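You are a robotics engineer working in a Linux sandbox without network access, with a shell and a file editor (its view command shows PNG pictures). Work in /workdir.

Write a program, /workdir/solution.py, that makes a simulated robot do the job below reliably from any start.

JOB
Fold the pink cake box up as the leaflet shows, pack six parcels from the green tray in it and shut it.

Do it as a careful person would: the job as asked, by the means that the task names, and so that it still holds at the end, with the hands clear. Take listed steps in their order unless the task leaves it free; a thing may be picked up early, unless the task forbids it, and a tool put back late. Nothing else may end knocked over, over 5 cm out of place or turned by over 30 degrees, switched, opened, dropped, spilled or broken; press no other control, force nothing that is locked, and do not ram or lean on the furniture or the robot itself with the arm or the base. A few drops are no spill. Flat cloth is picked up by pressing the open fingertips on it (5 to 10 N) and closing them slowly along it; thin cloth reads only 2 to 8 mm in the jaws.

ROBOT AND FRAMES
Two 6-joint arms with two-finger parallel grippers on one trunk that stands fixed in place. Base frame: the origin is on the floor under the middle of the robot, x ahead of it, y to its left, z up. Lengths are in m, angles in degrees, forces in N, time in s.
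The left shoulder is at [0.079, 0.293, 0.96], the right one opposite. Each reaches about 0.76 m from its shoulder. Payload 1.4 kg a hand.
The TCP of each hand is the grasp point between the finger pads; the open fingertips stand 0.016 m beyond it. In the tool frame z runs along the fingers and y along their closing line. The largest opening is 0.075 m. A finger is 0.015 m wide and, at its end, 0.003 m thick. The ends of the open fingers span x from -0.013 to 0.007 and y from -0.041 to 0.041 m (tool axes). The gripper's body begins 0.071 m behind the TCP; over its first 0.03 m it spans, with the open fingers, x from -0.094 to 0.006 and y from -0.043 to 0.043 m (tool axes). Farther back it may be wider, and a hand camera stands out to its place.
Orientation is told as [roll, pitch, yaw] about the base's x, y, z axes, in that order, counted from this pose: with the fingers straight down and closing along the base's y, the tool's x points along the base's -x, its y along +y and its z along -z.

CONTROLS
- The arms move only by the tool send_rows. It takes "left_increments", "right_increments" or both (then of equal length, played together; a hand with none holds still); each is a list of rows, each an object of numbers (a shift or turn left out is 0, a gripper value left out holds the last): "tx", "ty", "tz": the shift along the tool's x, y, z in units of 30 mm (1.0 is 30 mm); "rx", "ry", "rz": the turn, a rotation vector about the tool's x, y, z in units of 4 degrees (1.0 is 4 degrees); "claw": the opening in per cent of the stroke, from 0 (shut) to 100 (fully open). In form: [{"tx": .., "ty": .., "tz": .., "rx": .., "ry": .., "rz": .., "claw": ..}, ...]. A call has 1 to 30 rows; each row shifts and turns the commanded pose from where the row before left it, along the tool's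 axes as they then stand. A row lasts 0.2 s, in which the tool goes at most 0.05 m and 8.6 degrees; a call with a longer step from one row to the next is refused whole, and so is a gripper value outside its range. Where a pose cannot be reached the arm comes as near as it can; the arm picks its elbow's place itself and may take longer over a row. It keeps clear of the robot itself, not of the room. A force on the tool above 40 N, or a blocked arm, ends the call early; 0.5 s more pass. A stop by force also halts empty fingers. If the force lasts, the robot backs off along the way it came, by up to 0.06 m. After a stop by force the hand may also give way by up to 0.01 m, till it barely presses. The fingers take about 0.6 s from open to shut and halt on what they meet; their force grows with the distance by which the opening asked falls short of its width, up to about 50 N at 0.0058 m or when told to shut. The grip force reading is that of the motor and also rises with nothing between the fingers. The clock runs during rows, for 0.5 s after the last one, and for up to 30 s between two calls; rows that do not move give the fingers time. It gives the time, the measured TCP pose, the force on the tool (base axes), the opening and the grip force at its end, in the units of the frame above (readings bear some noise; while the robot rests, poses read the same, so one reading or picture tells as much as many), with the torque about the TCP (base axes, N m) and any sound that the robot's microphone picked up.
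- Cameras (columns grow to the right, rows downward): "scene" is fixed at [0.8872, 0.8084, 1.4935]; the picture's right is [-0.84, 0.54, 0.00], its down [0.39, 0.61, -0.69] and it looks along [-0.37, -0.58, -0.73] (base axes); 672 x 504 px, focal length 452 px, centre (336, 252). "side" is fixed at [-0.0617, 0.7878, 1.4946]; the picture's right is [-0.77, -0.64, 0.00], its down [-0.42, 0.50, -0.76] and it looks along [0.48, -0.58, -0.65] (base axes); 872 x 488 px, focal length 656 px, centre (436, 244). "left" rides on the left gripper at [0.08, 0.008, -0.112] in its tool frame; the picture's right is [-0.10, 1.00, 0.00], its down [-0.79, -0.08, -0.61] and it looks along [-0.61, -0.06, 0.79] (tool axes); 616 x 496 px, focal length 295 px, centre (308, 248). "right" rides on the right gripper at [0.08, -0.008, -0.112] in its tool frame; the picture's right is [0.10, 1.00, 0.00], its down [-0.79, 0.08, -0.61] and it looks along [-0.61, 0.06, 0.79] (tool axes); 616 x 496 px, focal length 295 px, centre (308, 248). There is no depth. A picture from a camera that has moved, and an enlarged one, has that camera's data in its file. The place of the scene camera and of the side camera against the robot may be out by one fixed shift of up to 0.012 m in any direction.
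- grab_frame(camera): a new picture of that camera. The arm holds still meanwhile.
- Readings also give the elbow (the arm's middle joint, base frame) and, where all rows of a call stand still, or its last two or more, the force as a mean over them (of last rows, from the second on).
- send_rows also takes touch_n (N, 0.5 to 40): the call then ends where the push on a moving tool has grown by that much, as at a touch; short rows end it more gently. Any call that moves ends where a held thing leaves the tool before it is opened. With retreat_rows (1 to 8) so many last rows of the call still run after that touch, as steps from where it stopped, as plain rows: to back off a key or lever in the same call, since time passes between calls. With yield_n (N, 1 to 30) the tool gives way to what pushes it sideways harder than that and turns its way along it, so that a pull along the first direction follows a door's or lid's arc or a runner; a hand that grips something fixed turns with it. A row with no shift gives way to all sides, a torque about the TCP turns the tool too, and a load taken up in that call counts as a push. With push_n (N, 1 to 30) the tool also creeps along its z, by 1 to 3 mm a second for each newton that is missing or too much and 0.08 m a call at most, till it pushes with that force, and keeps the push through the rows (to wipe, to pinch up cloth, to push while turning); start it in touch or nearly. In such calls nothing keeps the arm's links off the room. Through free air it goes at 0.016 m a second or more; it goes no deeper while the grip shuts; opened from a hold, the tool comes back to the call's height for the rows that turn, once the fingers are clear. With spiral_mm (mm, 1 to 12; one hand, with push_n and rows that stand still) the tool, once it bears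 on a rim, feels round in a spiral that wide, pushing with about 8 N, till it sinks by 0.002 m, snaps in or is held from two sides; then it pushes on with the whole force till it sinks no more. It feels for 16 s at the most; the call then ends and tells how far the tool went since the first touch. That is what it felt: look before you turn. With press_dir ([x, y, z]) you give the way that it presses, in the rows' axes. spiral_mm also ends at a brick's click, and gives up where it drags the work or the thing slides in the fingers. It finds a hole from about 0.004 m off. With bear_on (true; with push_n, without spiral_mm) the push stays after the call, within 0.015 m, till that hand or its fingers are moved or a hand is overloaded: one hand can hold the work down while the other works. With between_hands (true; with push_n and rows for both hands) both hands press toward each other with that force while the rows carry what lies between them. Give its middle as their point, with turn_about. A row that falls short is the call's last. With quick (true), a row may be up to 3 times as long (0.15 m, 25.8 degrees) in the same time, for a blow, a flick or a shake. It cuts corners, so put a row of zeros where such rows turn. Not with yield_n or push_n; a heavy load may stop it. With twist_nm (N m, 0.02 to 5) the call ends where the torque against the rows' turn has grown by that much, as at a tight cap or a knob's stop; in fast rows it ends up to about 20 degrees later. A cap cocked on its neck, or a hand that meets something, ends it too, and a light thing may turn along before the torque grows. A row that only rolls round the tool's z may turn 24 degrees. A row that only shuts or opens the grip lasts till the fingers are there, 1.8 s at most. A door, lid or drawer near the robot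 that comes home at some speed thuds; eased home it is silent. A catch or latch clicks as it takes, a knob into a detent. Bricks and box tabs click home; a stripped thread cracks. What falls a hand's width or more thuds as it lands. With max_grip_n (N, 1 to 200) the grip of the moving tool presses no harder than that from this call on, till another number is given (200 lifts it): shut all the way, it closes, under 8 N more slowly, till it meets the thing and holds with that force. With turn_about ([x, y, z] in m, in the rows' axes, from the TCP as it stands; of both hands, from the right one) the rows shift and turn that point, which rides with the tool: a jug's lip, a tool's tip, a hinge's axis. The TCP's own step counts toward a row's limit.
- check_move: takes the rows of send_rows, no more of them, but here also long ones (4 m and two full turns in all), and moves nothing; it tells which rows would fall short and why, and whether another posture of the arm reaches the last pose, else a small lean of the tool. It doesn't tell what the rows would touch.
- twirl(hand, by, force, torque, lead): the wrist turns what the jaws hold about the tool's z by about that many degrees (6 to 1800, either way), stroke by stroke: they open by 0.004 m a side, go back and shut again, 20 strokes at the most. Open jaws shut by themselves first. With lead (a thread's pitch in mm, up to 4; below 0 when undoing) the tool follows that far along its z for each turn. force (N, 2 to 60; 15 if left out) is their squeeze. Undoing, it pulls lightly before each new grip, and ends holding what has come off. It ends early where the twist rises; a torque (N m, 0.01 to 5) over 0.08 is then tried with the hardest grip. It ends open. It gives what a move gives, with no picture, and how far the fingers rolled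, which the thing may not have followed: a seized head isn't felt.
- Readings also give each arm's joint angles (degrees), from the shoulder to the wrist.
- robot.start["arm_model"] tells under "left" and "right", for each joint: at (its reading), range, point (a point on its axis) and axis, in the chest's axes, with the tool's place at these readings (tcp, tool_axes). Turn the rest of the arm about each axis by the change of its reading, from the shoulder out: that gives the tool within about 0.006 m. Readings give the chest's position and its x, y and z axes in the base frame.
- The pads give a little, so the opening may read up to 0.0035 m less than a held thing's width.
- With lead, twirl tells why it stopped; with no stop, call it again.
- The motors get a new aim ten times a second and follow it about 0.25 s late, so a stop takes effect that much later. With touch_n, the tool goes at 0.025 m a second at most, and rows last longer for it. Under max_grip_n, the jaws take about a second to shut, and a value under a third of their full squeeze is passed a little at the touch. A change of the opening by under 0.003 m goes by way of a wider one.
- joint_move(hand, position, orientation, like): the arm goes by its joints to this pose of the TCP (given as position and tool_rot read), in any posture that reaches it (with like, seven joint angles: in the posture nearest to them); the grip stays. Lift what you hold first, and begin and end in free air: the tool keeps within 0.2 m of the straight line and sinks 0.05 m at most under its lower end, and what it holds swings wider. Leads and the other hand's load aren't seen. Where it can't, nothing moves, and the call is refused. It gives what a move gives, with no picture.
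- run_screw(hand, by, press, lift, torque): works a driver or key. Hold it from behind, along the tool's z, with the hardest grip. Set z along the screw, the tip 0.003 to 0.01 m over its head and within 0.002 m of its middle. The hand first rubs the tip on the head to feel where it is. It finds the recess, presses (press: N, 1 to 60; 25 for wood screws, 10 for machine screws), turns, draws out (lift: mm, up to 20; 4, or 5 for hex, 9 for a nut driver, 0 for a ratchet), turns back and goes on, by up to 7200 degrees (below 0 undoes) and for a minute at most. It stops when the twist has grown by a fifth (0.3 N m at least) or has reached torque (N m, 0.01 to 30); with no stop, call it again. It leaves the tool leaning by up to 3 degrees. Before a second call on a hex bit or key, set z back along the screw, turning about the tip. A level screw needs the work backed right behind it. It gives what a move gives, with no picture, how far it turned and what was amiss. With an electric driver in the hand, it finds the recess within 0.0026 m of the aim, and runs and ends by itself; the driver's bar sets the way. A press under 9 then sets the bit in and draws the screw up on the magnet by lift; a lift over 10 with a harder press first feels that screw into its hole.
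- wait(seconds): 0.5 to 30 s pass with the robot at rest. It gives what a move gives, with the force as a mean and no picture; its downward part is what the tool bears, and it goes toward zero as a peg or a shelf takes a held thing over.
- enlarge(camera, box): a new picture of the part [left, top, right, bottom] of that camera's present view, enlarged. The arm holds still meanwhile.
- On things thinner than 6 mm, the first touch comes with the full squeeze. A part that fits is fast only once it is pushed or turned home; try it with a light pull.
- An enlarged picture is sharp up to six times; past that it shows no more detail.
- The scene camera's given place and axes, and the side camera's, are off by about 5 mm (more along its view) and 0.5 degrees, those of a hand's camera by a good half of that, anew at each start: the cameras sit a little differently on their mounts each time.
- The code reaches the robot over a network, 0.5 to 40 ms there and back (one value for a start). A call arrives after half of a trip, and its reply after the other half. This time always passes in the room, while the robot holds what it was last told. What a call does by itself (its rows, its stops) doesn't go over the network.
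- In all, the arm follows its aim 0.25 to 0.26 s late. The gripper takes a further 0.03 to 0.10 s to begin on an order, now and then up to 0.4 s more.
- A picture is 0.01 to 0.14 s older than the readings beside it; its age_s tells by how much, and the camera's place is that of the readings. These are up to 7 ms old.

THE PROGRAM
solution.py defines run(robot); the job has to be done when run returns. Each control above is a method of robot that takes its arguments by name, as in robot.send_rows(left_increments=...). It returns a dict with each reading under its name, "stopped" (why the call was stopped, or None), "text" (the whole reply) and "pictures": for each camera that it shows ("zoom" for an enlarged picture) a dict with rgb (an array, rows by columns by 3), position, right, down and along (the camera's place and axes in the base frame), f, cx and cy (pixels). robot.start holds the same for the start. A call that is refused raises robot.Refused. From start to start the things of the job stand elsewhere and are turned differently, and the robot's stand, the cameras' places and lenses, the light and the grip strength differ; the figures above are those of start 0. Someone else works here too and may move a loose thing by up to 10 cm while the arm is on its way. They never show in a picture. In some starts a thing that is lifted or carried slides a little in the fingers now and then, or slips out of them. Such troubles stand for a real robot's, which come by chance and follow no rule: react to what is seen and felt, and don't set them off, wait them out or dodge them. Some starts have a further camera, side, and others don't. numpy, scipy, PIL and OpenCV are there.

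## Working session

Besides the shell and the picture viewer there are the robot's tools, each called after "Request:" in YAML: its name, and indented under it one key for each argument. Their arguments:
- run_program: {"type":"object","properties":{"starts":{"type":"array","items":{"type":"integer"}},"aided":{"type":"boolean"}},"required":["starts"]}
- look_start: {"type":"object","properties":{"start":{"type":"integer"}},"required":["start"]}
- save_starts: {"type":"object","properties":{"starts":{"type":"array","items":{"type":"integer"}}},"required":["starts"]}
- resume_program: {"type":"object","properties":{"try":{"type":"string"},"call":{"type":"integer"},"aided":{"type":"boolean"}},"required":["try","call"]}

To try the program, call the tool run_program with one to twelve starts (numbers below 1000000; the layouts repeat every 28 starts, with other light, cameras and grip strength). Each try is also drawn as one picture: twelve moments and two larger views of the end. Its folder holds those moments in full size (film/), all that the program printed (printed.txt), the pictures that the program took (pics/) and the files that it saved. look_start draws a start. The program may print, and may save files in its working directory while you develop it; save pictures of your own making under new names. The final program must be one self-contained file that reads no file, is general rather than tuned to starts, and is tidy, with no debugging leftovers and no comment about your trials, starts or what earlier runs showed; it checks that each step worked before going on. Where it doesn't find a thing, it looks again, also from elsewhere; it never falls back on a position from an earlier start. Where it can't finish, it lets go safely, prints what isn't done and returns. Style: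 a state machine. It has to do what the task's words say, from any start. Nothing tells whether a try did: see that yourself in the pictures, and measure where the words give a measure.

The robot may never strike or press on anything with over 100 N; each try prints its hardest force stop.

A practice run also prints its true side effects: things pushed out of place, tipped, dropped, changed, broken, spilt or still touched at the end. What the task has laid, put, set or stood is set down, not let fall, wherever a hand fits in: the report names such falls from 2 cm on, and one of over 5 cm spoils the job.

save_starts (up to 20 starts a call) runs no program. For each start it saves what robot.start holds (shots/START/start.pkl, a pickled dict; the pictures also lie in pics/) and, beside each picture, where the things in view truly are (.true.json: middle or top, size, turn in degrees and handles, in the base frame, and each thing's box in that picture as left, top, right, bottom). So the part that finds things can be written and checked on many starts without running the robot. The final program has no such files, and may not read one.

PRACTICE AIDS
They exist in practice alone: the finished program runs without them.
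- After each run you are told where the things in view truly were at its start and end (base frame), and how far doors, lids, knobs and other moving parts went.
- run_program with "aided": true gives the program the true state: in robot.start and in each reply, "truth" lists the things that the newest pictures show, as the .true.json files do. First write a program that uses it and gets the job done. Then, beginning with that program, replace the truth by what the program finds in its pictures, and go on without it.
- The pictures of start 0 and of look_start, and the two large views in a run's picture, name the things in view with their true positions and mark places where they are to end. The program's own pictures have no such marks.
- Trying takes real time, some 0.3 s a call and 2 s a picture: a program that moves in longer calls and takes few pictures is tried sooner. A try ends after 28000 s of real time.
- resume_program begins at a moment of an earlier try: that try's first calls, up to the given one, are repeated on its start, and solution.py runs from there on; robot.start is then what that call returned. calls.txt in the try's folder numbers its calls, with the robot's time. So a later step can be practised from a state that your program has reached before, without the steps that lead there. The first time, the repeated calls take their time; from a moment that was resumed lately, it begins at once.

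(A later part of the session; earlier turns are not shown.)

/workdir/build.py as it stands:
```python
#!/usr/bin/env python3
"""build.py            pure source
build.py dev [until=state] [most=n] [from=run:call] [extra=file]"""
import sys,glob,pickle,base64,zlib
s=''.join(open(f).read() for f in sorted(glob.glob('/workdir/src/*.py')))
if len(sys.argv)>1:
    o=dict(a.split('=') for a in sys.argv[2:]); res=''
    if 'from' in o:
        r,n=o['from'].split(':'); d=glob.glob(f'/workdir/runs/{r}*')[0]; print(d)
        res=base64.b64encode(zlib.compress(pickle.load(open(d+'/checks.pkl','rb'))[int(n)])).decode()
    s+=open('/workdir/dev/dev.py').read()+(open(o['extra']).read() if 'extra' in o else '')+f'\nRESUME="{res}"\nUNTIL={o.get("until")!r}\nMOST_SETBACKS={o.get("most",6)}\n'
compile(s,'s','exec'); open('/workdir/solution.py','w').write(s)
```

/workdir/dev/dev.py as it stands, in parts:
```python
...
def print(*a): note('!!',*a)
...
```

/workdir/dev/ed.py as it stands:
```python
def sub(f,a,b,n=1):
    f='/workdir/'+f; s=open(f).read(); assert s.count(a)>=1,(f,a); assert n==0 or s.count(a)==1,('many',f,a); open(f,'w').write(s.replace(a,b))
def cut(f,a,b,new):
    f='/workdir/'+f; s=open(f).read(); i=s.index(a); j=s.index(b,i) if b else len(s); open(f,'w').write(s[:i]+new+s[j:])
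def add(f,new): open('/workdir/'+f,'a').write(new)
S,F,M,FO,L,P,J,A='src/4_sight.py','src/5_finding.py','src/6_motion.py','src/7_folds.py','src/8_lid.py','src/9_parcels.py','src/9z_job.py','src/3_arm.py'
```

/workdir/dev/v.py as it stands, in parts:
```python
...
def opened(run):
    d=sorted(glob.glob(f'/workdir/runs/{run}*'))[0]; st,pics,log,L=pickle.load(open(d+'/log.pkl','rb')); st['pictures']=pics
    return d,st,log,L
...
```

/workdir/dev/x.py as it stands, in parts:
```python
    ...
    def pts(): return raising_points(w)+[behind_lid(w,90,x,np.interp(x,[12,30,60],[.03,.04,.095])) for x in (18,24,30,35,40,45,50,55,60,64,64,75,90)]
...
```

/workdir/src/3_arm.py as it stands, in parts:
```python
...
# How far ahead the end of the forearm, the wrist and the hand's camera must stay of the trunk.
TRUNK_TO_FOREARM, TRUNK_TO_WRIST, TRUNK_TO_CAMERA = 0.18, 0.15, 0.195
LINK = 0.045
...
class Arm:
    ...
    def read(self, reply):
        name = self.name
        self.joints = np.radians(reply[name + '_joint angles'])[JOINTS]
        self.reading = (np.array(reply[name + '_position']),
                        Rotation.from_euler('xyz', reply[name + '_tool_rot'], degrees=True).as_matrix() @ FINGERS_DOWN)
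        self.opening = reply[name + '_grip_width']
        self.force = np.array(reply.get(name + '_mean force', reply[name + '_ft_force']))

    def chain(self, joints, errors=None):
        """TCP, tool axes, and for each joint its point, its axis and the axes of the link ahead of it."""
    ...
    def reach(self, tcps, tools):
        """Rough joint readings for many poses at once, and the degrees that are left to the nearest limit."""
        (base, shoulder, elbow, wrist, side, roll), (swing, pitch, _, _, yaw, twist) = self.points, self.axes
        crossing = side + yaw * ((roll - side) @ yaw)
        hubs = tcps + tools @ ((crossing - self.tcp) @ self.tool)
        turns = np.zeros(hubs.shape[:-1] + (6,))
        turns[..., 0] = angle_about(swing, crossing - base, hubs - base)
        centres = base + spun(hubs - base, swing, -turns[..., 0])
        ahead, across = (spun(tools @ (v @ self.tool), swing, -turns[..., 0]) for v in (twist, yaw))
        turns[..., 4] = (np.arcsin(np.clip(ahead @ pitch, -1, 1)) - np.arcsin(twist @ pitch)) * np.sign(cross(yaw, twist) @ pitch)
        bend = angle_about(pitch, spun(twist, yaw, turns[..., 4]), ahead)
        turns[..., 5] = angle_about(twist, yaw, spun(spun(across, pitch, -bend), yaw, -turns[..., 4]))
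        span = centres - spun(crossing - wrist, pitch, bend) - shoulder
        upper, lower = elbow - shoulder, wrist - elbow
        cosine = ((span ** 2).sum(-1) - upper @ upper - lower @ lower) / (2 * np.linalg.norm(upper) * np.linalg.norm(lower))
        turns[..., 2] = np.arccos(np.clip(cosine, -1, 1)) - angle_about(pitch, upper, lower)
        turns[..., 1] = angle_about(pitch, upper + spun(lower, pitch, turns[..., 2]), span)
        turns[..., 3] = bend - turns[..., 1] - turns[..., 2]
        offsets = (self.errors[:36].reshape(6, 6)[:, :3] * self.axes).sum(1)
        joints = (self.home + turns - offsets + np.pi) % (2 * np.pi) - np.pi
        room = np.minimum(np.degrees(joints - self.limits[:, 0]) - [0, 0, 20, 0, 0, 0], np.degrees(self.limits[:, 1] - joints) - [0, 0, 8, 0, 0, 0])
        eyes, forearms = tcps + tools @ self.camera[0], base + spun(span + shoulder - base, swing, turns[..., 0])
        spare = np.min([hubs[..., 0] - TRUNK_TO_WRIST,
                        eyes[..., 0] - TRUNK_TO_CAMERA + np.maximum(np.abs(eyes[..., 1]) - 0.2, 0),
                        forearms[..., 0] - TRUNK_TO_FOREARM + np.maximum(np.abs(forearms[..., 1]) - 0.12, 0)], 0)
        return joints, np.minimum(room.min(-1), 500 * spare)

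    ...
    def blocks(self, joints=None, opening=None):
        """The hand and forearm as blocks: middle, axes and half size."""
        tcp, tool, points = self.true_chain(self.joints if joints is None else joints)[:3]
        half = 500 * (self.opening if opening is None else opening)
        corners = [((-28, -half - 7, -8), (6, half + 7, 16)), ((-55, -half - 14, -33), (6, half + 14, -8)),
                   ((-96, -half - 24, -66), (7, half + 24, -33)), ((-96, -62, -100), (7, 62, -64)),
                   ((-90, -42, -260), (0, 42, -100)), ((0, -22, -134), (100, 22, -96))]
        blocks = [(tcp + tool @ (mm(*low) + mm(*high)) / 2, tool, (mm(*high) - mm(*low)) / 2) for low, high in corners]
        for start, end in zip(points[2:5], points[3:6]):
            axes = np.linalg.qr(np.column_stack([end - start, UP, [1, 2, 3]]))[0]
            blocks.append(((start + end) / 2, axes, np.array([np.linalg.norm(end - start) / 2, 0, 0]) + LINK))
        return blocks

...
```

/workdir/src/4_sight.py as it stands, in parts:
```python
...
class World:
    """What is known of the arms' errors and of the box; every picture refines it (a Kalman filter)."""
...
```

```bash
cd /workdir && cat > /tmp/d1.py <<'EOF'
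__name__='x'
exec(open('/workdir/dev/v.py').read())
for r in sorted(glob.glob('/workdir/runs/07[456]_start*')):
    ns=[(int(l.split()[0]),l.split()[4][:34]) for l in open(r+'/log.txt') if 'OUT OF REACH' in l]
    if not ns: continue
    r=r.split('/')[-1]; d,st,log,L=opened(r); w=World(st); last=-99
    for n,where in ns:
        if n-last<25: last=n; continue
        last=n; e=[e for e in log if e['n']==n][0]; w.state[:]=e['state']
        for h in w.arms:
            if h+'_increments' in e['args']:
                a=w.arms[h]; a.read(e['reply']); p,R=a.reading; pts=a.chain(a.joints)[2]; I=lambda v:(v*1e3).round().astype(int)
                print(r[:3],r[9:],n,h[0],where,'J',np.degrees(a.joints).round().astype(int),'tcp',I(p),'cam',I(p+R@a.camera[0]),'el',I(pts[2]),'wr',I(pts[3]),'slack %.0f'%a.reach(*a.pose)[1])
print(e.keys())
EOF
timeout 400 python3 /tmp/d1.py; grep -n "OUT OF" -B3 -A3 dev/*.py build.py | head -40
```

```text
074 56 216 r travel<pin<crease_wall<raise_side< J [ 60  48  55  52  89 -17] tcp [336 153 898] cam [308  39 969] el [ 170 -112 1135] wr [ 298  105 1135] slack 35
074 82 202 r travel<park<crease_wall<raise_side J [ 61  65  27  59  91 -16] tcp [361 202 895] cam [326  86 957] el [ 187  -74 1072] wr [ 308  141 1125] slack 12
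075 110 198 r travel<park<crease_wall<raise_side J [ 61  67  21  62  91 -16] tcp [362 207 899] cam [328  88 959] el [ 189  -70 1061] wr [ 308  142 1128] slack 8
075 91 221 r travel<pin<turn_ear<ears J [ 66  49  63  37 114 -32] tcp [365 166 895] cam [317  58 966] el [ 149 -100 1133] wr [ 250  128 1098] slack 40
076 112 163 r travel<pin<crease_wall<raise_side< J [ 60  49  54  52  89 -16] tcp [330 158 896] cam [303  44 968] el [ 168 -108 1132] wr [ 293  111 1133] slack 33
076 112 205 r travel<pin<turn_ear<ears J [ 69  45  67  58 117 -26] tcp [312  90 893] cam [269  13 998] el [ 135 -108 1147] wr [ 226  124 1110] slack 22
076 115 285 r travel<begin<press_rim<latch J [32 59 67 24 49 46] tcp [448 101 828] cam [370  13 900] el [ 268 -168 1096] wr [465 -44 999] slack 46
076 117 226 r travel<park<crease_wall<raise_side J [ 62  55  47  52  90 -35] tcp [345 185 890] cam [343  69 963] el [ 170  -91 1112] wr [ 287  132 1121] slack 26
076 117 256 r pin<turn_ear<ears J [ 66  50 118 -40 100 -57] tcp [322 127 737] cam [321  -3 784] el [ 151  -97 1129] wr [196   2 901] slack 6
076 119 161 r travel<pin<turn_ear<ears J [ 68  43  74  32 115 -32] tcp [344 150 896] cam [296  44 967] el [ 136 -116 1154] wr [ 230  112 1099] slack 22
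076 137 180 r travel<pin<turn_ear<ears J [ 67  46  67  36 119 -31] tcp [361 150 901] cam [304  48 973] el [ 142 -106 1143] wr [ 239  123 1100] slack 30
dict_keys(['n', 'call', 'where', 'args', 'reply', 'state', 'aims'])
dev/dev.py-26-            tag='<'.join(x for x,_ in where if x not in('call','play','follow','run'))[:40]
dev/dev.py-27-            if r.get('stopped'): note('STOP',tag,r['stopped'][:70])
dev/dev.py-28-            if r.get('heard'): note('heard',r['heard'],tag)
dev/dev.py:29:            if 'out of reach' in r['text']: note('OUT OF REACH',tag)
dev/dev.py-30-            return r
dev/dev.py-31-        return g
dev/dev.py-32-LOOKS=[]; CHECKS={}
```

```bash
cd /workdir && cat > /tmp/d2.py <<'EOF'
__name__='x'
exec(open('/workdir/dev/v.py').read())
rows=[]
for r in sorted(glob.glob('/workdir/runs/07[456]_start*')):
    bad={int(l.split()[0]) for l in open(r+'/log.txt') if 'OUT OF REACH' in l}
    r=r.split('/')[-1]; d,st,log,L=opened(r); w=World(st)
    for e in log:
        if 'right_increments' in e['args'] and e['reply']['right_joint angles'][0]>56 and ('pin' in [x[0] for x in e['where']] or e['n'] in bad):
            for a in w.arms.values(): a.read(e['reply'])
            a,b=w.arms['right'],w.arms['left']
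            def line(a):
                t,R,p=a.chain(a.joints)[:3]; P=[p[1],p[2],p[3],p[4],p[5],t]; return np.vstack([np.linspace(x,y,8) for x,y in zip(P,P[1:])])
            A_,B_=line(a),line(b); D=np.linalg.norm(A_[:,None]-B_[None],axis=2); i,j=np.unravel_index(D.argmin(),D.shape)
            pts=a.chain(a.joints)[2]
            rows.append((r[:3]+'_'+r[9:],e['n'],e['n'] in bad,np.degrees(a.joints).round().astype(int),(pts[2]*1e3).round().astype(int),(pts[3]*1e3).round().astype(int),int(D.min()*1e3),i//8,j//8,np.degrees(e['aims']['right']).round().astype(int)))
rows.sort(key=lambda x:-x[3][0]); seen=set()
for x in rows:
    k=(x[0],x[2],x[3][0]//3,x[3][2]//15)
    if k not in seen and len(seen)<60: print(*x[:2],'BAD' if x[2] else 'ok ',*x[3:])
    seen.add(k)
EOF
timeout 400 python3 /tmp/d2.py
```

```text
076_119 163 ok  [ 76  60  78   8 118 -34] [ 119  -59 1092] [169 144 952] 132 2 0 [ 76  60  77   8 118 -34]
076_119 166 BAD [ 76  60  78   7 118 -34] [ 119  -58 1091] [169 144 948] 134 2 0 [ 76  64  78   9 113 -32]
076_137 182 ok  [ 76  64  70  14 122 -33] [ 121  -51 1078] [174 161 952] 129 2 0 [ 76  64  70  13 122 -34]
076_137 185 BAD [ 76  65  70  12 122 -33] [ 122  -49 1072] [174 160 941] 135 2 0 [ 76  68  71  14 117 -32]
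075_91 222 ok  [ 75  65  67  12 118 -36] [ 128  -50 1071] [187 164 950] 134 2 0 [ 75  65  67  13 118 -35]
075_91 225 BAD [ 75  68  67  10 118 -36] [ 130  -45 1060] [186 163 929] 149 2 0 [ 75  69  68  15 113 -33]
076_112 210 ok  [ 74  62  75  33 119 -28] [ 130  -58 1086] [189 146 950] 157 2 0 [ 74  63  75  33 114 -26]
076_112 207 ok  [ 73  59  74  36 118 -28] [ 131  -65 1097] [195 146 974] 147 2 0 [ 74  59  74  36 119 -28]
076_112 205 BAD [ 69  45  67  58 117 -26] [ 135 -108 1147] [ 226  124 1110] 106 2 1 [ 74  59  74  36 119 -28]
076_137 208 ok  [ 69  50  87  19  93 -72] [ 141  -92 1129] [217 103 988] 149 4 4 [ 69  51  87  19  94 -72]
076_119 161 BAD [ 68  43  74  32 115 -32] [ 136 -116 1154] [ 230  112 1099] 105 2 1 [ 76  60  77   8 118 -34]
076_137 180 BAD [ 67  46  67  36 119 -31] [ 142 -106 1143] [ 239  123 1100] 98 2 1 [ 76  64  70  13 122 -34]
075_91 221 BAD [ 66  49  63  37 114 -32] [ 149 -100 1133] [ 250  128 1098] 97 2 1 [ 75  65  67  13 118 -35]
076_117 253 ok  [ 66  47 118 -36 100 -56] [ 148 -107 1141] [199   6 921] 173 4 4 [ 66  47 117 -36 101 -57]
076_117 256 BAD [ 66  50 118 -40 100 -57] [ 151  -97 1129] [196   2 901] 184 4 4 [ 66  52 119 -32  98 -55]
076_112 220 BAD [ 65  52  77  41 117 -26] [ 157  -93 1122] [ 253  113 1013] 129 4 4 [-28   8 107  65  90  -3]
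076_112 242 ok  [ 65  45  99  12  91 -74] [ 148 -113 1147] [230  60 983] 152 4 4 [ 65  45 100  11  91 -75]
076_119 122 ok  [ 65  63  60  32  88 -36] [ 168  -69 1081] [ 269  147 1000] 155 2 0 [ 65  63  59  33  88 -36]
076_137 142 ok  [ 65  68  50  39  92 -35] [ 170  -60 1060] [273 163 999] 138 2 0 [ 65  69  49  39  92 -35]
076_136 176 ok  [ 64  50  90  12  91 -40] [ 159 -101 1129] [250  81 980] 191 2 0 [ 63  52  91  16  88 -39]
076_138 167 ok  [ 64  67  51  38  92 -32] [ 175  -63 1062] [ 281  157 1001] 157 2 0 [ 64  67  51  37  93 -33]
074_67 132 ok  [ 63  51  89  14  93 -34] [ 163  -99 1125] [255  82 975] 202 2 0 [ 63  53  89  18  91 -33]
075_91 153 ok  [ 63  68  49  38  87 -38] [ 180  -64 1058] [291 155 998] 178 2 0 [ 63  68  49  37  88 -38]
076_117 211 ok  [ 63  61  63  31  90 -35] [ 176  -77 1088] [ 285  133 1002] 176 2 0 [ 62  62  62  31  90 -35]
076_119 189 ok  [ 63  44 100   6  75 -74] [ 152 -118 1149] [239  54 986] 147 4 4 [ 63  44 100   5  75 -75]
076_136 173 ok  [ 63  47  89  15  91 -38] [ 157 -109 1139] [ 254   81 1005] 175 2 0 [ 63  48  88  15  91 -39]
074_63 180 ok  [ 62  62  61  32  87 -38] [ 178  -76 1084] [288 135 999] 177 2 0 [ 62  62  61  31  88 -39]
074_67 178 ok  [ 62  36 124 -20  97 -57] [ 142 -145 1174] [207 -22 964] 193 4 4 [ 62  36 124 -21  97 -58]
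074_77 212 ok  [ 62  37 124 -16  96 -59] [ 143 -143 1172] [208 -21 960] 202 4 4 [ 62  37 124 -18  97 -60]
075_107 196 ok  [ 62  51 104 -11 114 -64] [ 167 -101 1125] [241  37 928] 131 4 4 [ 61  52 103 -11 115 -65]
075_110 183 ok  [ 62  72  41  43  91 -15] [ 189  -62 1042] [ 308  157 1002] 157 2 0 [ 61  72  41  43  92 -16]
076_112 165 ok  [ 62  58  68  29  90 -16] [ 175  -84 1099] [ 285  121 1002] 190 2 1 [ 62  59  68  29  90 -17]
076_117 226 BAD [ 62  55  47  52  90 -35] [ 170  -91 1112] [ 287  132 1121] 116 2 1 [-29   7 108  65  90  -2]
076_139 212 ok  [ 62  36 125 -16  96 -55] [ 142 -143 1172] [205 -24 959] 186 4 4 [ 62  36 125 -17  96 -55]
074_56 184 ok  [ 61  57  70  28  89 -17] [ 177  -89 1104] [ 288  114 1003] 187 2 1 [ 61  58  70  28  89 -18]
074_63 219 ok  [ 61  35 127 -31  75 -93] [ 144 -150 1176] [209 -33 962] 185 4 4 [ 61  35 127 -33  75 -94]
074_64 169 ok  [ 61  50 108 -17 114 -69] [ 167 -106 1131] [238  22 926] 136 4 4 [ 61  50 108 -17 115 -69]
074_67 129 ok  [ 61  49  88  18  92 -36] [ 166 -109 1134] [269  77 998] 197 2 0 [ 61  49  87  17  92 -37]
074_82 188 ok  [ 61  72  40  44  91 -15] [ 191  -63 1042] [ 311  155 1004] 178 2 1 [ 61  72  41  43  92 -16]
074_82 202 BAD [ 61  65  27  59  91 -16] [ 187  -74 1072] [ 308  141 1125] 117 2 1 [-27   8 107  66  92   0]
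075_110 198 BAD [ 61  67  21  62  91 -16] [ 189  -70 1061] [ 308  142 1128] 116 2 1 [-27   8 107  65  92   0]
074_56 216 BAD [ 60  48  55  52  89 -17] [ 170 -112 1135] [ 298  105 1135] 123 2 1 [ 61  58  70  28  89 -18]
074_56 258 ok  [ 60  40 128 -36  77 -52] [ 154 -137 1163] [210 -39 938] 187 4 4 [ 60  40 127 -37  77 -52]
074_57 152 ok  [ 60  49  87  20  92 -38] [ 168 -110 1134] [273  75 998] 180 2 0 [ 60  49  87  20  92 -39]
074_62 144 ok  [ 60  50  84  22  89 -21] [ 173 -107 1128] [ 283   80 1000] 181 2 1 [ 60  51  84  21  90 -21]
074_64 129 ok  [ 60  51  91   2  94 -42] [ 174 -106 1127] [274  64 970] 218 2 0 [ 59  51  91   1  94 -43]
075_100 150 ok  [ 60  50  85  22  91 -23] [ 173 -109 1130] [ 283   78 1001] 202 4 4 [ 59  50  85  21  91 -23]
075_101 158 ok  [ 60  50  87  19  92 -39] [ 171 -109 1131] [279  75 996] 188 2 0 [ 60  50  86  18  92 -40]
075_110 228 ok  [ 60  38 120 -27  80 -90] [ 152 -142 1167] [226 -14 963] 90 4 4 [ 60  39 120 -28  79 -91]
075_110 229 ok  [ 60  47 119 -35  80 -91] [ 167 -116 1140] [226 -15 916] 106 4 4 [ 60  47 119 -36  79 -91]
075_92 187 ok  [ 60  52 118 -39  99 -65] [ 176 -104 1123] [228 -15 893] 179 4 4 [ 59  53 119 -31  96 -63]
076_112 163 BAD [ 60  49  54  52  89 -16] [ 168 -108 1132] [ 293  111 1133] 121 2 1 [ 62  59  68  29  90 -17]
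076_115 135 ok  [ 60  50  82  20  92 -20] [ 171 -106 1128] [ 280   85 1005] 182 2 1 [ 60  51  83  19  92 -20]
076_116 156 ok  [ 60  49  88  18  90 -36] [ 169 -111 1135] [275  72 998] 181 2 0 [ 60  49  88  17  91 -37]
076_136 229 ok  [ 60  48  87  16  91 -41] [ 167 -112 1136] [ 273   76 1005] 170 2 0 [ 60  49  87  15  91 -42]
076_138 205 ok  [ 60  48 117 -34  80 -90] [ 167 -114 1138] [228  -8 917] 139 4 4 [ 60  48 117 -34  79 -91]
074_64 132 ok  [ 59  54  92  -1  94 -43] [ 180  -98 1114] [274  61 943] 236 4 4 [ 59  56  92   7  92 -41]
074_79 160 ok  [ 59  60  66  33  90 -59] [ 190  -87 1091] [311 111 993] 196 2 1 [ 59  60  67  31  91 -60]
074_82 229 ok  [ 59  38 119 -26  79 -91] [ 154 -143 1167] [232 -14 965] 164 4 4 [ 59  39 119 -27  79 -92]
075_100 153 ok  [ 59  53  86  19  90 -23] [ 178 -102 1120] [283  75 974] 210 4 4 [ 59  55  87  23  90 -23]
```

```bash
cd /workdir && sed -n '/^class World/,$p' src/4_sight.py
```

```text
class World:
    """What is known of the arms' errors and of the box; every picture refines it (a Kalman filter)."""

    def __init__(self, start):
        self.state, self.cover = np.zeros(STATES), np.zeros((STATES, STATES))
        self.arms = {name: Arm(name, start, self.state[part]) for name, part in ERRORS.items()}
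        for name, part in ERRORS.items():
            self.cover[part, part] = self.arms[name].error_spread()
        self.doubt(SCENE, [np.radians(0.6)] * 3 + [0.01] * 3)
        self.doubt(BOX, [1e-3] * 3 + [1e-4] * 3)
        self.doubt(CREASES, [0.3] * len(HINGES))
        self.state[BOX.stop - 1] = TABLE + CARD / 2
        self.blocks, self.loose, self.table_edge = {}, {}, 0.

    def doubt(self, part, spread):
        self.cover[part, part] += np.diag(np.square(spread))

    def box_may_move(self, distance, degrees):
        self.doubt(BOX, [0, 0, np.radians(degrees), distance, distance, 0])

    def expect(self, hinge, angle, spread):
        k = CREASES.start + HINGES.index(hinge)
        self.state[k], self.cover[k], self.cover[:, k] = angle, 0, 0
        self.cover[k, k] = spread ** 2
        self.loose = {hinges: ballot for hinges, ballot in self.loose.items() if hinge not in hinges}

    def loosen(self, hinge, least, most):
        self.loosen_together([hinge], np.arange(least, most + 0.1, 2)[:, None])

    def loosen_together(self, hinges, options):
        """From now on, the pictures vote on which of these sets of angles the creases have."""
        options = np.array(options, float)
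        for hinge, angles in zip(hinges, options.T):
            self.expect(hinge, np.median(angles), 30)
        self.loose[tuple(hinges)] = options, np.zeros(len(options))

    @property
    def angles(self):
        return dict(zip(HINGES, self.state[CREASES]))

    @property
    def box_axes(self):
        tilt_x, tilt_y, yaw = self.state[BOX][:3]
        return turn([tilt_x, tilt_y, 0]) @ turn([0, 0, yaw])

    @property
    def box_place(self):
        return self.state[BOX][3:].copy()

    @property
    def box_lie(self):
        """The box's x, y and turn on the table."""
        return np.array([*self.box_place[:2], np.degrees(self.state[BOX][2])])

    @box_lie.setter
    def box_lie(self, lie):
        self.state[BOX][2:5] = np.radians(lie[2]), lie[0], lie[1]

    def move_box(self, pivot, shift, degrees):
        place = pivot + about(UP, degrees) @ (self.box_place - pivot) + shift
        self.box_lie = *place[:2], self.box_lie[2] + degrees

    def outline(self, panels=tuple(PANELS)):
        """The corners of these panels in the room."""
        return np.vstack([PANELS[name][3] @ fold[:, :2].T + shift for name, (fold, shift) in self.frames().items() if name in panels])

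    def in_room(self, points):
        return self.box_place + np.asarray(points) @ self.box_axes.T

    def in_box(self, points):
        return (np.asarray(points) - self.box_place) @ self.box_axes

    def frames(self, angles=None):
        axes, place = self.box_axes, self.box_place
        return {name: (axes @ fold, place + axes @ shift)
                for name, (fold, shift) in panel_frames(angles or self.angles).items()}

    def gaps(self, points, ignore=(), angles=None):
        """How far the points are from the table and the things on it."""
        gaps = points[..., 2] - TABLE - CARD
        for name, (fold, shift) in self.frames(angles).items():
            outline = PANELS[name][3]
            if name not in ignore and (outline @ fold[2, :2]).max() + shift[2] > TABLE + 0.006:
                low, high = np.r_[outline.min(0), -CARD / 2], np.r_[outline.max(0), CARD / 2]
                gaps = np.minimum(gaps, gap_to_block((points - shift) @ fold, low, high))
        for place, axes, half in self.blocks.values():
            gaps = np.minimum(gaps, gap_to_block((points - place) @ axes, -half, half))
        return gaps

    def room_for(self, hand, tcps, tools, opening, ignore=(), angles=None, other=None, berth=0.008, rough=False):
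        """For each pose of a hand, the room that it has to spare; below 0 it comes too near to something.

        The other arm is given a berth. It counts where it stands, unless blocks are given in its stead.
        """
        skin, needed = (values[::13 if rough else 1] for values in hand_skin(opening))
        points = tcps[:, None] + skin @ np.swapaxes(tools, 1, 2)
        spare = (self.gaps(points, ignore, angles) - needed).min(1)
        other = self.arms[OTHER[hand]].blocks() if other is None else other
        if other:
            spine = self.arms[hand].spine(self.arms[hand].reach(tcps, tools)[0])
            points, needed = np.hstack([points, spine]), np.r_[needed, [LINK] * spine.shape[1]] + berth
            low, high = points.min((0, 1)), points.max((0, 1))
            for place, axes, half in other:
                if gap_to_block(place, low, high) < np.linalg.norm(half) + 0.08:
                    spare = np.minimum(spare, (gap_to_block((points - place) @ axes, -half, half) - needed).min(1))
        return spare

    def edges(self, view, frames, which=None):
        """Those of the edge points that the view should show.

        Against the table an edge is an outline: one that points up shows its white cut, and counts at the far face of
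        the card, the others at the near one. Against more card, only the band of a cut edge is to be seen.
        """
        index = np.arange(len(EDGE_OWNER)) if which is None else np.flatnonzero(which)
        owner, kind = EDGE_OWNER[index], EDGE_KIND[index]
        folds, shifts = (np.array(v)[owner] for v in zip(*frames.values()))
        points = np.einsum('nij,nj->ni', folds, EDGE_PLACE[index]) + shifts
        outward, face = np.einsum('nij,nj->ni', folds, EDGE_NORMAL[index]), folds[:, :, 2]
        rays = (view.place - points) / np.linalg.norm(view.place - points, axis=1, keepdims=True)
        facing = (rays * face).sum(1)
        cut = (outward[:, 2] > 0.35) & ((rays * outward).sum(1) > 0.25)
        pixels = view.project(points)
        along = view.project(points + 1e-4 * cross(face, outward)) - pixels
        normals = along[:, ::-1] * [1, -1] / (np.linalg.norm(along, axis=1, keepdims=True) + 1e-12)
        normals *= np.where((normals * (view.project(points + 1e-4 * outward) - pixels)).sum(1) < 0, -1, 1)[:, None]
        card = view.silhouette(frames)
        beyond, within = (sample(card, np.clip(pixels + side * normals, -9, 9999))[0] > 0 for side in (4, -4))
        banded = cut & (kind == 'cut') & beyond & within
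        points = points + face * (np.where(cut == (facing > 0), -CARD / 2, CARD / 2) * ~banded)[:, None]
        seen = view.shows(points) & (banded | (~beyond | (kind == 'slot')) & (np.abs(facing) > 0.1))
        for k, (name, (fold, shift)) in enumerate(frames.items()):
            eye, ends = (view.place - shift) @ fold, (points - shift) @ fold
            through = seen & (owner != k) & (ends[:, 2] * eye[2] < 0)
            if through.any():
                share = ends[through, 2:] / (ends[through, 2:] - eye[2])
                seen[through] = ~inside(PANELS[name][3], ends[through] + share * (eye - ends[through]))
        return Edges(owner[seen], points[seen], view.project(points[seen]), normals[seen], face[seen, 2] > 0.97, cut[seen], banded[seen])

    def edge_slopes(self, view, frames, points, normals, owner):
        """How far the edge points move along their pixel normals with each part of the state."""
        pull = view.pixel_slopes(points, normals)
        slopes = -np.hstack([cross(points - view.place, pull), pull]) @ view.slopes
        slopes[:, BOX] = np.hstack([cross(points - self.box_place, pull), pull])
        for index, name in enumerate(PANELS):
            mine = owner == index
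            while PANELS[name][0] and mine.any():
                (fold, shift), (parent, hinge, out, _) = frames[name], PANELS[name]
                motion = cross(fold @ cross(out, UP), points[mine] - fold @ hinge - shift)
                slopes[mine, CREASES.start + HINGES.index(name)] = np.radians((motion * pull[mine]).sum(1))
                name = parent
        return slopes

    def fresh_play(self):
        self.state[PLAY], self.cover[PLAY], self.cover[:, PLAY] = 0, 0, 0
        self.doubt(PLAY, [np.radians(0.12)] * 3 + [0.0004] * 3)

    def fit_box(self, view, reaches):
        """Lay the model's edges on those in the picture. Returns the share found and the number looked for."""
        self.fresh_play()
        before, known = self.state.copy(), np.linalg.inv(self.cover)
        coarse, fine = blurred(view.pinkness, 2) / 0.02, blurred(view.pinkness, 1) / 0.025
        blue, magenta = blurred(view.log[..., 2], 0.7) / 0.05, blurred(np.clip(view.magenta, -0.2, 0.3), 1) / 0.04
        for reach in reaches:
            view.locate()
            frames = self.frames()
            edges = self.edges(view, frames)
            if len(edges.points) < 20:
                self.state[:] = before
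                return 0., len(edges.points)
            offsets, strengths = np.select(
                [edges.banded, edges.flat, edges.cut, True],
                [find_steps(image, edges.pixels, edges.normals, reach, image is view.bands)
                 for image in (view.bands, *((coarse, coarse) if reach > 6 else (blue, fine)), magenta)])
            slopes = self.edge_slopes(view, frames, edges.points, edges.normals, edges.owner)
            trust, step = np.clip(strengths, 0, 1), np.zeros(STATES)
            for _ in range(5):
                misses = offsets - slopes @ step
                weights = trust / (1 + (4 * misses / reach) ** 2) ** 2 / (reach / 2.5) ** 2
                information = known + slopes.T @ (slopes * weights[:, None])
                step = np.linalg.solve(information, slopes.T @ (weights * offsets) - known @ (self.state - before))
            self.state += step
        self.cover = np.linalg.inv(information)
        self.cover = (self.cover + self.cover.T) / 2
        view.locate()
        return np.mean((np.abs(misses) < 1.2 + 0.0003 * view.f / view.depth(edges.points)) & (trust > 0.5)), len(misses)

    def search_place(self, view, distance, degrees):
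        """Try places and turns of the box for the best match with the picture."""
        edges = self.edges(view, self.frames(), ~edges_of(carried_by(self.unseen())))
        if len(edges.points) < 20:
            return
        points, normals, banded = (v[::1 + len(v) // 150] for v in (edges.points, edges.normals, edges.banded))
        match = view.edge_match(max(3, 0.09 * distance * view.f / np.median(view.depth(points))))
        steps, middle, best = np.linspace(-distance, distance, 21), points.mean(0), (-np.inf,)
        shifts = np.stack(np.meshgrid(steps, steps, [0.]), -1).reshape(-1, 3)
        for yaw in np.linspace(-degrees, degrees, 11):
            turned = middle + (points - middle) @ about(UP, yaw).T
            scores = (match(view.project(turned + shifts[:, None]), normals, banded)
                      - 8 * np.linalg.norm(shifts, axis=1) / distance - 8 * abs(yaw) / degrees)
            if scores.max() > best[0]:
                best = scores.max(), shifts[scores.argmax()], yaw
        self.move_box(middle, *best[1:])

    def search_table(self, view, margin=40):
        """Of all places and likely turns of the box, take those in which it covers the most pink in a picture from afar."""
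        pink = np.pad(view.pink, margin)
        for yaws in (range(-84, 85, 12), range(-16, 17, 4), range(-6, 7, 2)):
            start, pixel, found = self.box_lie, view.project(self.box_place), []
            for yaw in yaws:
                self.box_lie = start + [0, 0, yaw]
                scores = cv2.matchTemplate(pink, view.silhouette(self.frames(), COARSE).astype(np.float32), cv2.TM_CCORR)
                _, score, _, corner = cv2.minMaxLoc(scores)
                found.append((score, *view.on_level(pixel + COARSE * (np.array(corner) - margin), TABLE)[:2], wrapped(start[2] + yaw)))
            self.box_lie = max(found)[1:]

    def unseen(self):
        return [hinge for hinges, (_, votes) in self.loose.items() if not votes.any() for hinge in hinges]

    def search_creases(self, view):
        """Add the picture's votes for the angles of the loose creases."""
        edge_match, unseen = view.edge_match(3), self.unseen()
        for hinges, (options, votes) in list(self.loose.items()):
            mine, votes = edges_of(carried_by(hinges)), votes.copy()
            scale = (np.median(view.depth(self.outline(carried_by(hinges)))) / view.f) ** 2 / 6e-5
            for k, option in enumerate(options):
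                frames = self.frames({**self.angles, **dict(zip(hinges, option))})
                edges = self.edges(view, frames, mine)
                votes[k] += scale * view.area_match(frames) + (edge_match(edges.pixels, edges.normals, edges.banded)[0] if len(edges.pixels) else 0)
            if np.ptp(votes) > 3:
                best = options[votes.argmax()]
                if hinges[0] in unseen or np.abs(best - [self.angles[hinge] for hinge in hinges]).max() > 5:
                    for hinge, angle in zip(hinges, best):
                        self.expect(hinge, angle, 4)
                self.loose[hinges] = options, votes - votes.max()

    def study(self, view, distance=0.02, reaches=(8, 5, 5, 3, 3, 3), askew=0, needed=0.42):
        """Learn from a picture where the box is, within this distance of where it was. Returns False if it is not there."""
        before = best = self.state.copy(), self.cover.copy(), dict(self.loose)
        counts = []
        for search in sorted({0, min(distance, 0.02), distance}):
            self.recall(view, *before)
            self.doubt(CREASES, [0.5] * len(HINGES))
            if askew:
                self.aim_roughly(view, askew)
            if search > 0.02:
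                self.search_place(view, search, 200 * search)
            if search:
                self.search_place(view, 0.02, 5)
            if distance:
                self.box_may_move(0.004, 1.5)
            self.search_creases(view)
            share, count = self.fit_box(view, reaches)
            counts.append(count)
            if share > needed and count > 30:
                best, needed = (self.state.copy(), self.cover.copy(), dict(self.loose)), share + 0.06
            if needed > 0.9:
                break
        self.recall(view, *best)
        return best is not before or counts[0] <= 30

    def recall(self, view, state, cover, loose):
        self.state[:], self.cover, self.loose = state, cover.copy(), dict(loose)
        view.locate()

    def aim_roughly(self, view, degrees):
        """Turn a camera of uncertain aim till the card's outline falls on pink."""
        pinkness, edges = blurred(view.pinkness, 2.5), self.edges(view, self.frames())
        rays = np.column_stack([(edges.pixels - view.centre) / view.f, np.ones(len(edges.pixels))])
        steps = np.radians(np.arange(-degrees, degrees + 0.1))

        def score(change):
            turned = rays @ turn(change)
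            moved = view.centre + view.f * turned[:, :2] / turned[:, 2:]
            return (sample(pinkness, moved - 4 * edges.normals) - sample(pinkness, moved + 4 * edges.normals)).sum()

        if len(rays) > 20:
            best = max(((a, b, c) for a in steps for b in steps for c in np.radians([-3, 0, 3])), key=score)
            self.measure(view.slopes[:3], view.axes @ best, np.radians(1.5))
            view.locate()

    def measure(self, slopes, misses, spread):
        gain = self.cover @ slopes.T @ np.linalg.inv(slopes @ self.cover @ slopes.T + spread ** 2 * np.eye(len(misses)))
        self.state += gain @ misses
        self.cover = self.cover - gain @ slopes @ self.cover

    def fit_fingertips(self, view):
        """Find the open fingertips in a hand's own picture: they tell how its camera is mounted."""
        arm, found = view.arm, 0
        grey = blurred(view.log.mean(2), 0.8)
        for side in (1, -1):
            self.fresh_play()
            view.locate()
            tcp, tool = arm.pose
            corners = (mm((5, 7.2, -10), (5, 2.7, 15), (5, 2, 16), (5, 0.4, 16), (4, 0, 16), (-6, 0, 16), (-18, 0, 3))
                       + [0, arm.opening / 2, 0]) * [1, side, 1]
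            pixels = view.project(tcp + corners @ tool.T)
            line = np.vstack([np.linspace(a, b, n + 2)[1:-1] for a, b, n in zip(pixels, pixels[1:], (10, 2, 4, 2, 6, 4))])
            normals = np.vstack([[unit([(b - a)[1], (a - b)[0]])] * n
                                 for a, b, n in zip(pixels, pixels[1:], (10, 2, 4, 2, 6, 4))]) * -side
            shift = np.zeros(2)
            for reach, pitch in ((24, 1), (1.5, 0.125)):
                shifts = shift + np.stack(np.meshgrid(*[np.arange(-reach, reach + 0.01, pitch)] * 2), -1).reshape(-1, 2)
                moved = line + shifts[:, None]
                contrast = sample(grey, moved + normals) - sample(grey, moved - normals)
                score = np.minimum(contrast, 0.25 if pitch == 1 else 9).mean(1)
                shift = shifts[score.argmax()]
            if np.percentile(contrast[score.argmax()], 15) > 0.15:
                apex = np.repeat([tcp + tool @ corners[2]], 2, 0)
                pull = view.pixel_slopes(apex, np.eye(2))
                slopes, k = np.zeros((2, STATES)), ERRORS[arm.name].start + MOUNT.start
                slopes[:, k:k + 6] = -np.hstack([cross(apex - view.place, pull) @ tool, pull @ tool])
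                self.measure(slopes, shift, 0.5)
                found += 1
        view.locate()
        return found


def edges_of(panels):
    return np.isin(EDGE_OWNER, [index for index, name in enumerate(PANELS) if name in panels])


def gap_to_block(points, low, high):
    beyond = np.maximum(low - points, points - high)
    return np.linalg.norm(np.maximum(beyond, 0), axis=-1) + np.minimum(beyond.max(-1), 0)


def find_steps(image, pixels, normals, reach, peaks=False):
    """Along each normal, how far off the image falls most steeply (or peaks), and by how much."""
    steps = np.arange(-reach, reach + 0.1, 0.5)
    profile = sample(image, pixels[:, None] + steps[:, None] * normals[:, None])
    falls, steps = profile[:, 1:-1] if peaks else profile[:, :-2] - profile[:, 2:], steps[1:-1]
    best = np.clip((falls * np.exp(-0.5 * (steps / reach) ** 2)).argmax(1), 1, len(steps) - 2)
    left, middle, right = (falls[np.arange(len(best)), best + k] for k in (-1, 0, 1))
    between = np.clip(0.5 * (left - right) / np.minimum(left - 2 * middle + right, -1e-9), -1, 1)
    return steps[best] + 0.5 * between, middle
```

```bash
cd /workdir && python3 - <<'EOF'
exec(open('/workdir/dev/ed.py').read())
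sub(A,'''        """The hand and forearm as blocks: middle, axes and half size."""''','''        """The hand and the arm's links as blocks: middle, axes and half size."""''')
sub(A,'''        for start, end in zip(points[2:5], points[3:6]):''','''        for start, end, radius in zip(points[1:5], points[2:6], (LINK + 0.012, LINK, LINK, LINK)):''')
sub(A,"np.array([np.linalg.norm(end - start) / 2, 0, 0]) + LINK))","np.array([np.linalg.norm(end - start) / 2, 0, 0]) + radius))")
sub(A,"= 0.18, 0.15, 0.195","= 0.187, 0.15, 0.195")
sub(A,"np.abs(forearms[..., 1]) - 0.12, 0)","np.abs(forearms[..., 1]) - 0.145, 0)")
EOF
timeout 560 python3 dev/dry.py 0 7 25 26 5 23 13 8 4 12 9 1 2>&1 | cut -c1-330
```

```text
0: [500 285 -12] [387 285 -12] [400 265 -12] r12 l0 r12 l0 r12 l0 r12 l0 r12 l0 r12 l0 | done t=1036 calls 542 pics 119 cpu 29
7: [385 295  18] [385 295  18] [400 310 -16] l0 l12 l12 r24 l0 r12 l0 r12 l0 | done t=944 calls 492 pics 111 cpu 27
25: [385 290   9] [385 290   9] [400 310 -16] l0 l-12 l12 l-12 l0 r12 l0 | done t=900 calls 462 pics 107 cpu 27
26: [515 310 -27] [390 300 -27] [403 286 -14] l12 r24 l0 r12 l0 r12 l0 r12 l0 r12 l0 | done t=1011 calls 528 pics 117 cpu 30
5: [510 235  15] [387 236  15] [400 265 -12] r12 l0 r24 l0 r12 l0 r24 l0 r12 l0 r12 l0 | done t=1026 calls 541 pics 119 cpu 33
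23: [550 255  36] [440 256  36] [453 251 -15] r24 l0 r24 l0 r46sL l0 r24 l0 r24 l0 r46L l0 | done t=1023 calls 535 pics 117 cpu 26
13: [500 185  33] [390 202  33] [403 221  -8] r12 l0 r24 l0 r12 l0 r24 l0 r12 l0 r24 l0 | done t=1015 calls 534 pics 117 cpu 29
8: [510 150   9] [448 206   9] [458 243 -15] r24 l0 r24 l0 r24 l0 r24 l0 r24 l0 r24 l0 | done t=1022 calls 533 pics 117 cpu 27
4: [455   0  -6] [396 209  -6] [396 209  -6] r12 l0 r12 l0 r12 l0 r12 l0 r12 l0 r12 l0 | done t=1005 calls 524 pics 115 cpu 30
12: [475 195  24] [388 202  24] [400 220  -8] r12 l0 r12 l0 r12 l0 r12 l0 r12 l0 r12 l0 | done t=1008 calls 533 pics 117 cpu 27
9: [480 115  24] [391 206  24] [400 220  -8] r12 l0 r24 l0 r12 l0 r24 l0 r12 l0 r12 l0 | done t=1010 calls 534 pics 117 cpu 27
1: [455 170 -12] [389 205 -12] [389 205 -12] r12 l0 r12 l0 r12 l0 r12 l0 r12 l0 r12 l0 | done t=993 calls 525 pics 115 cpu 29
```

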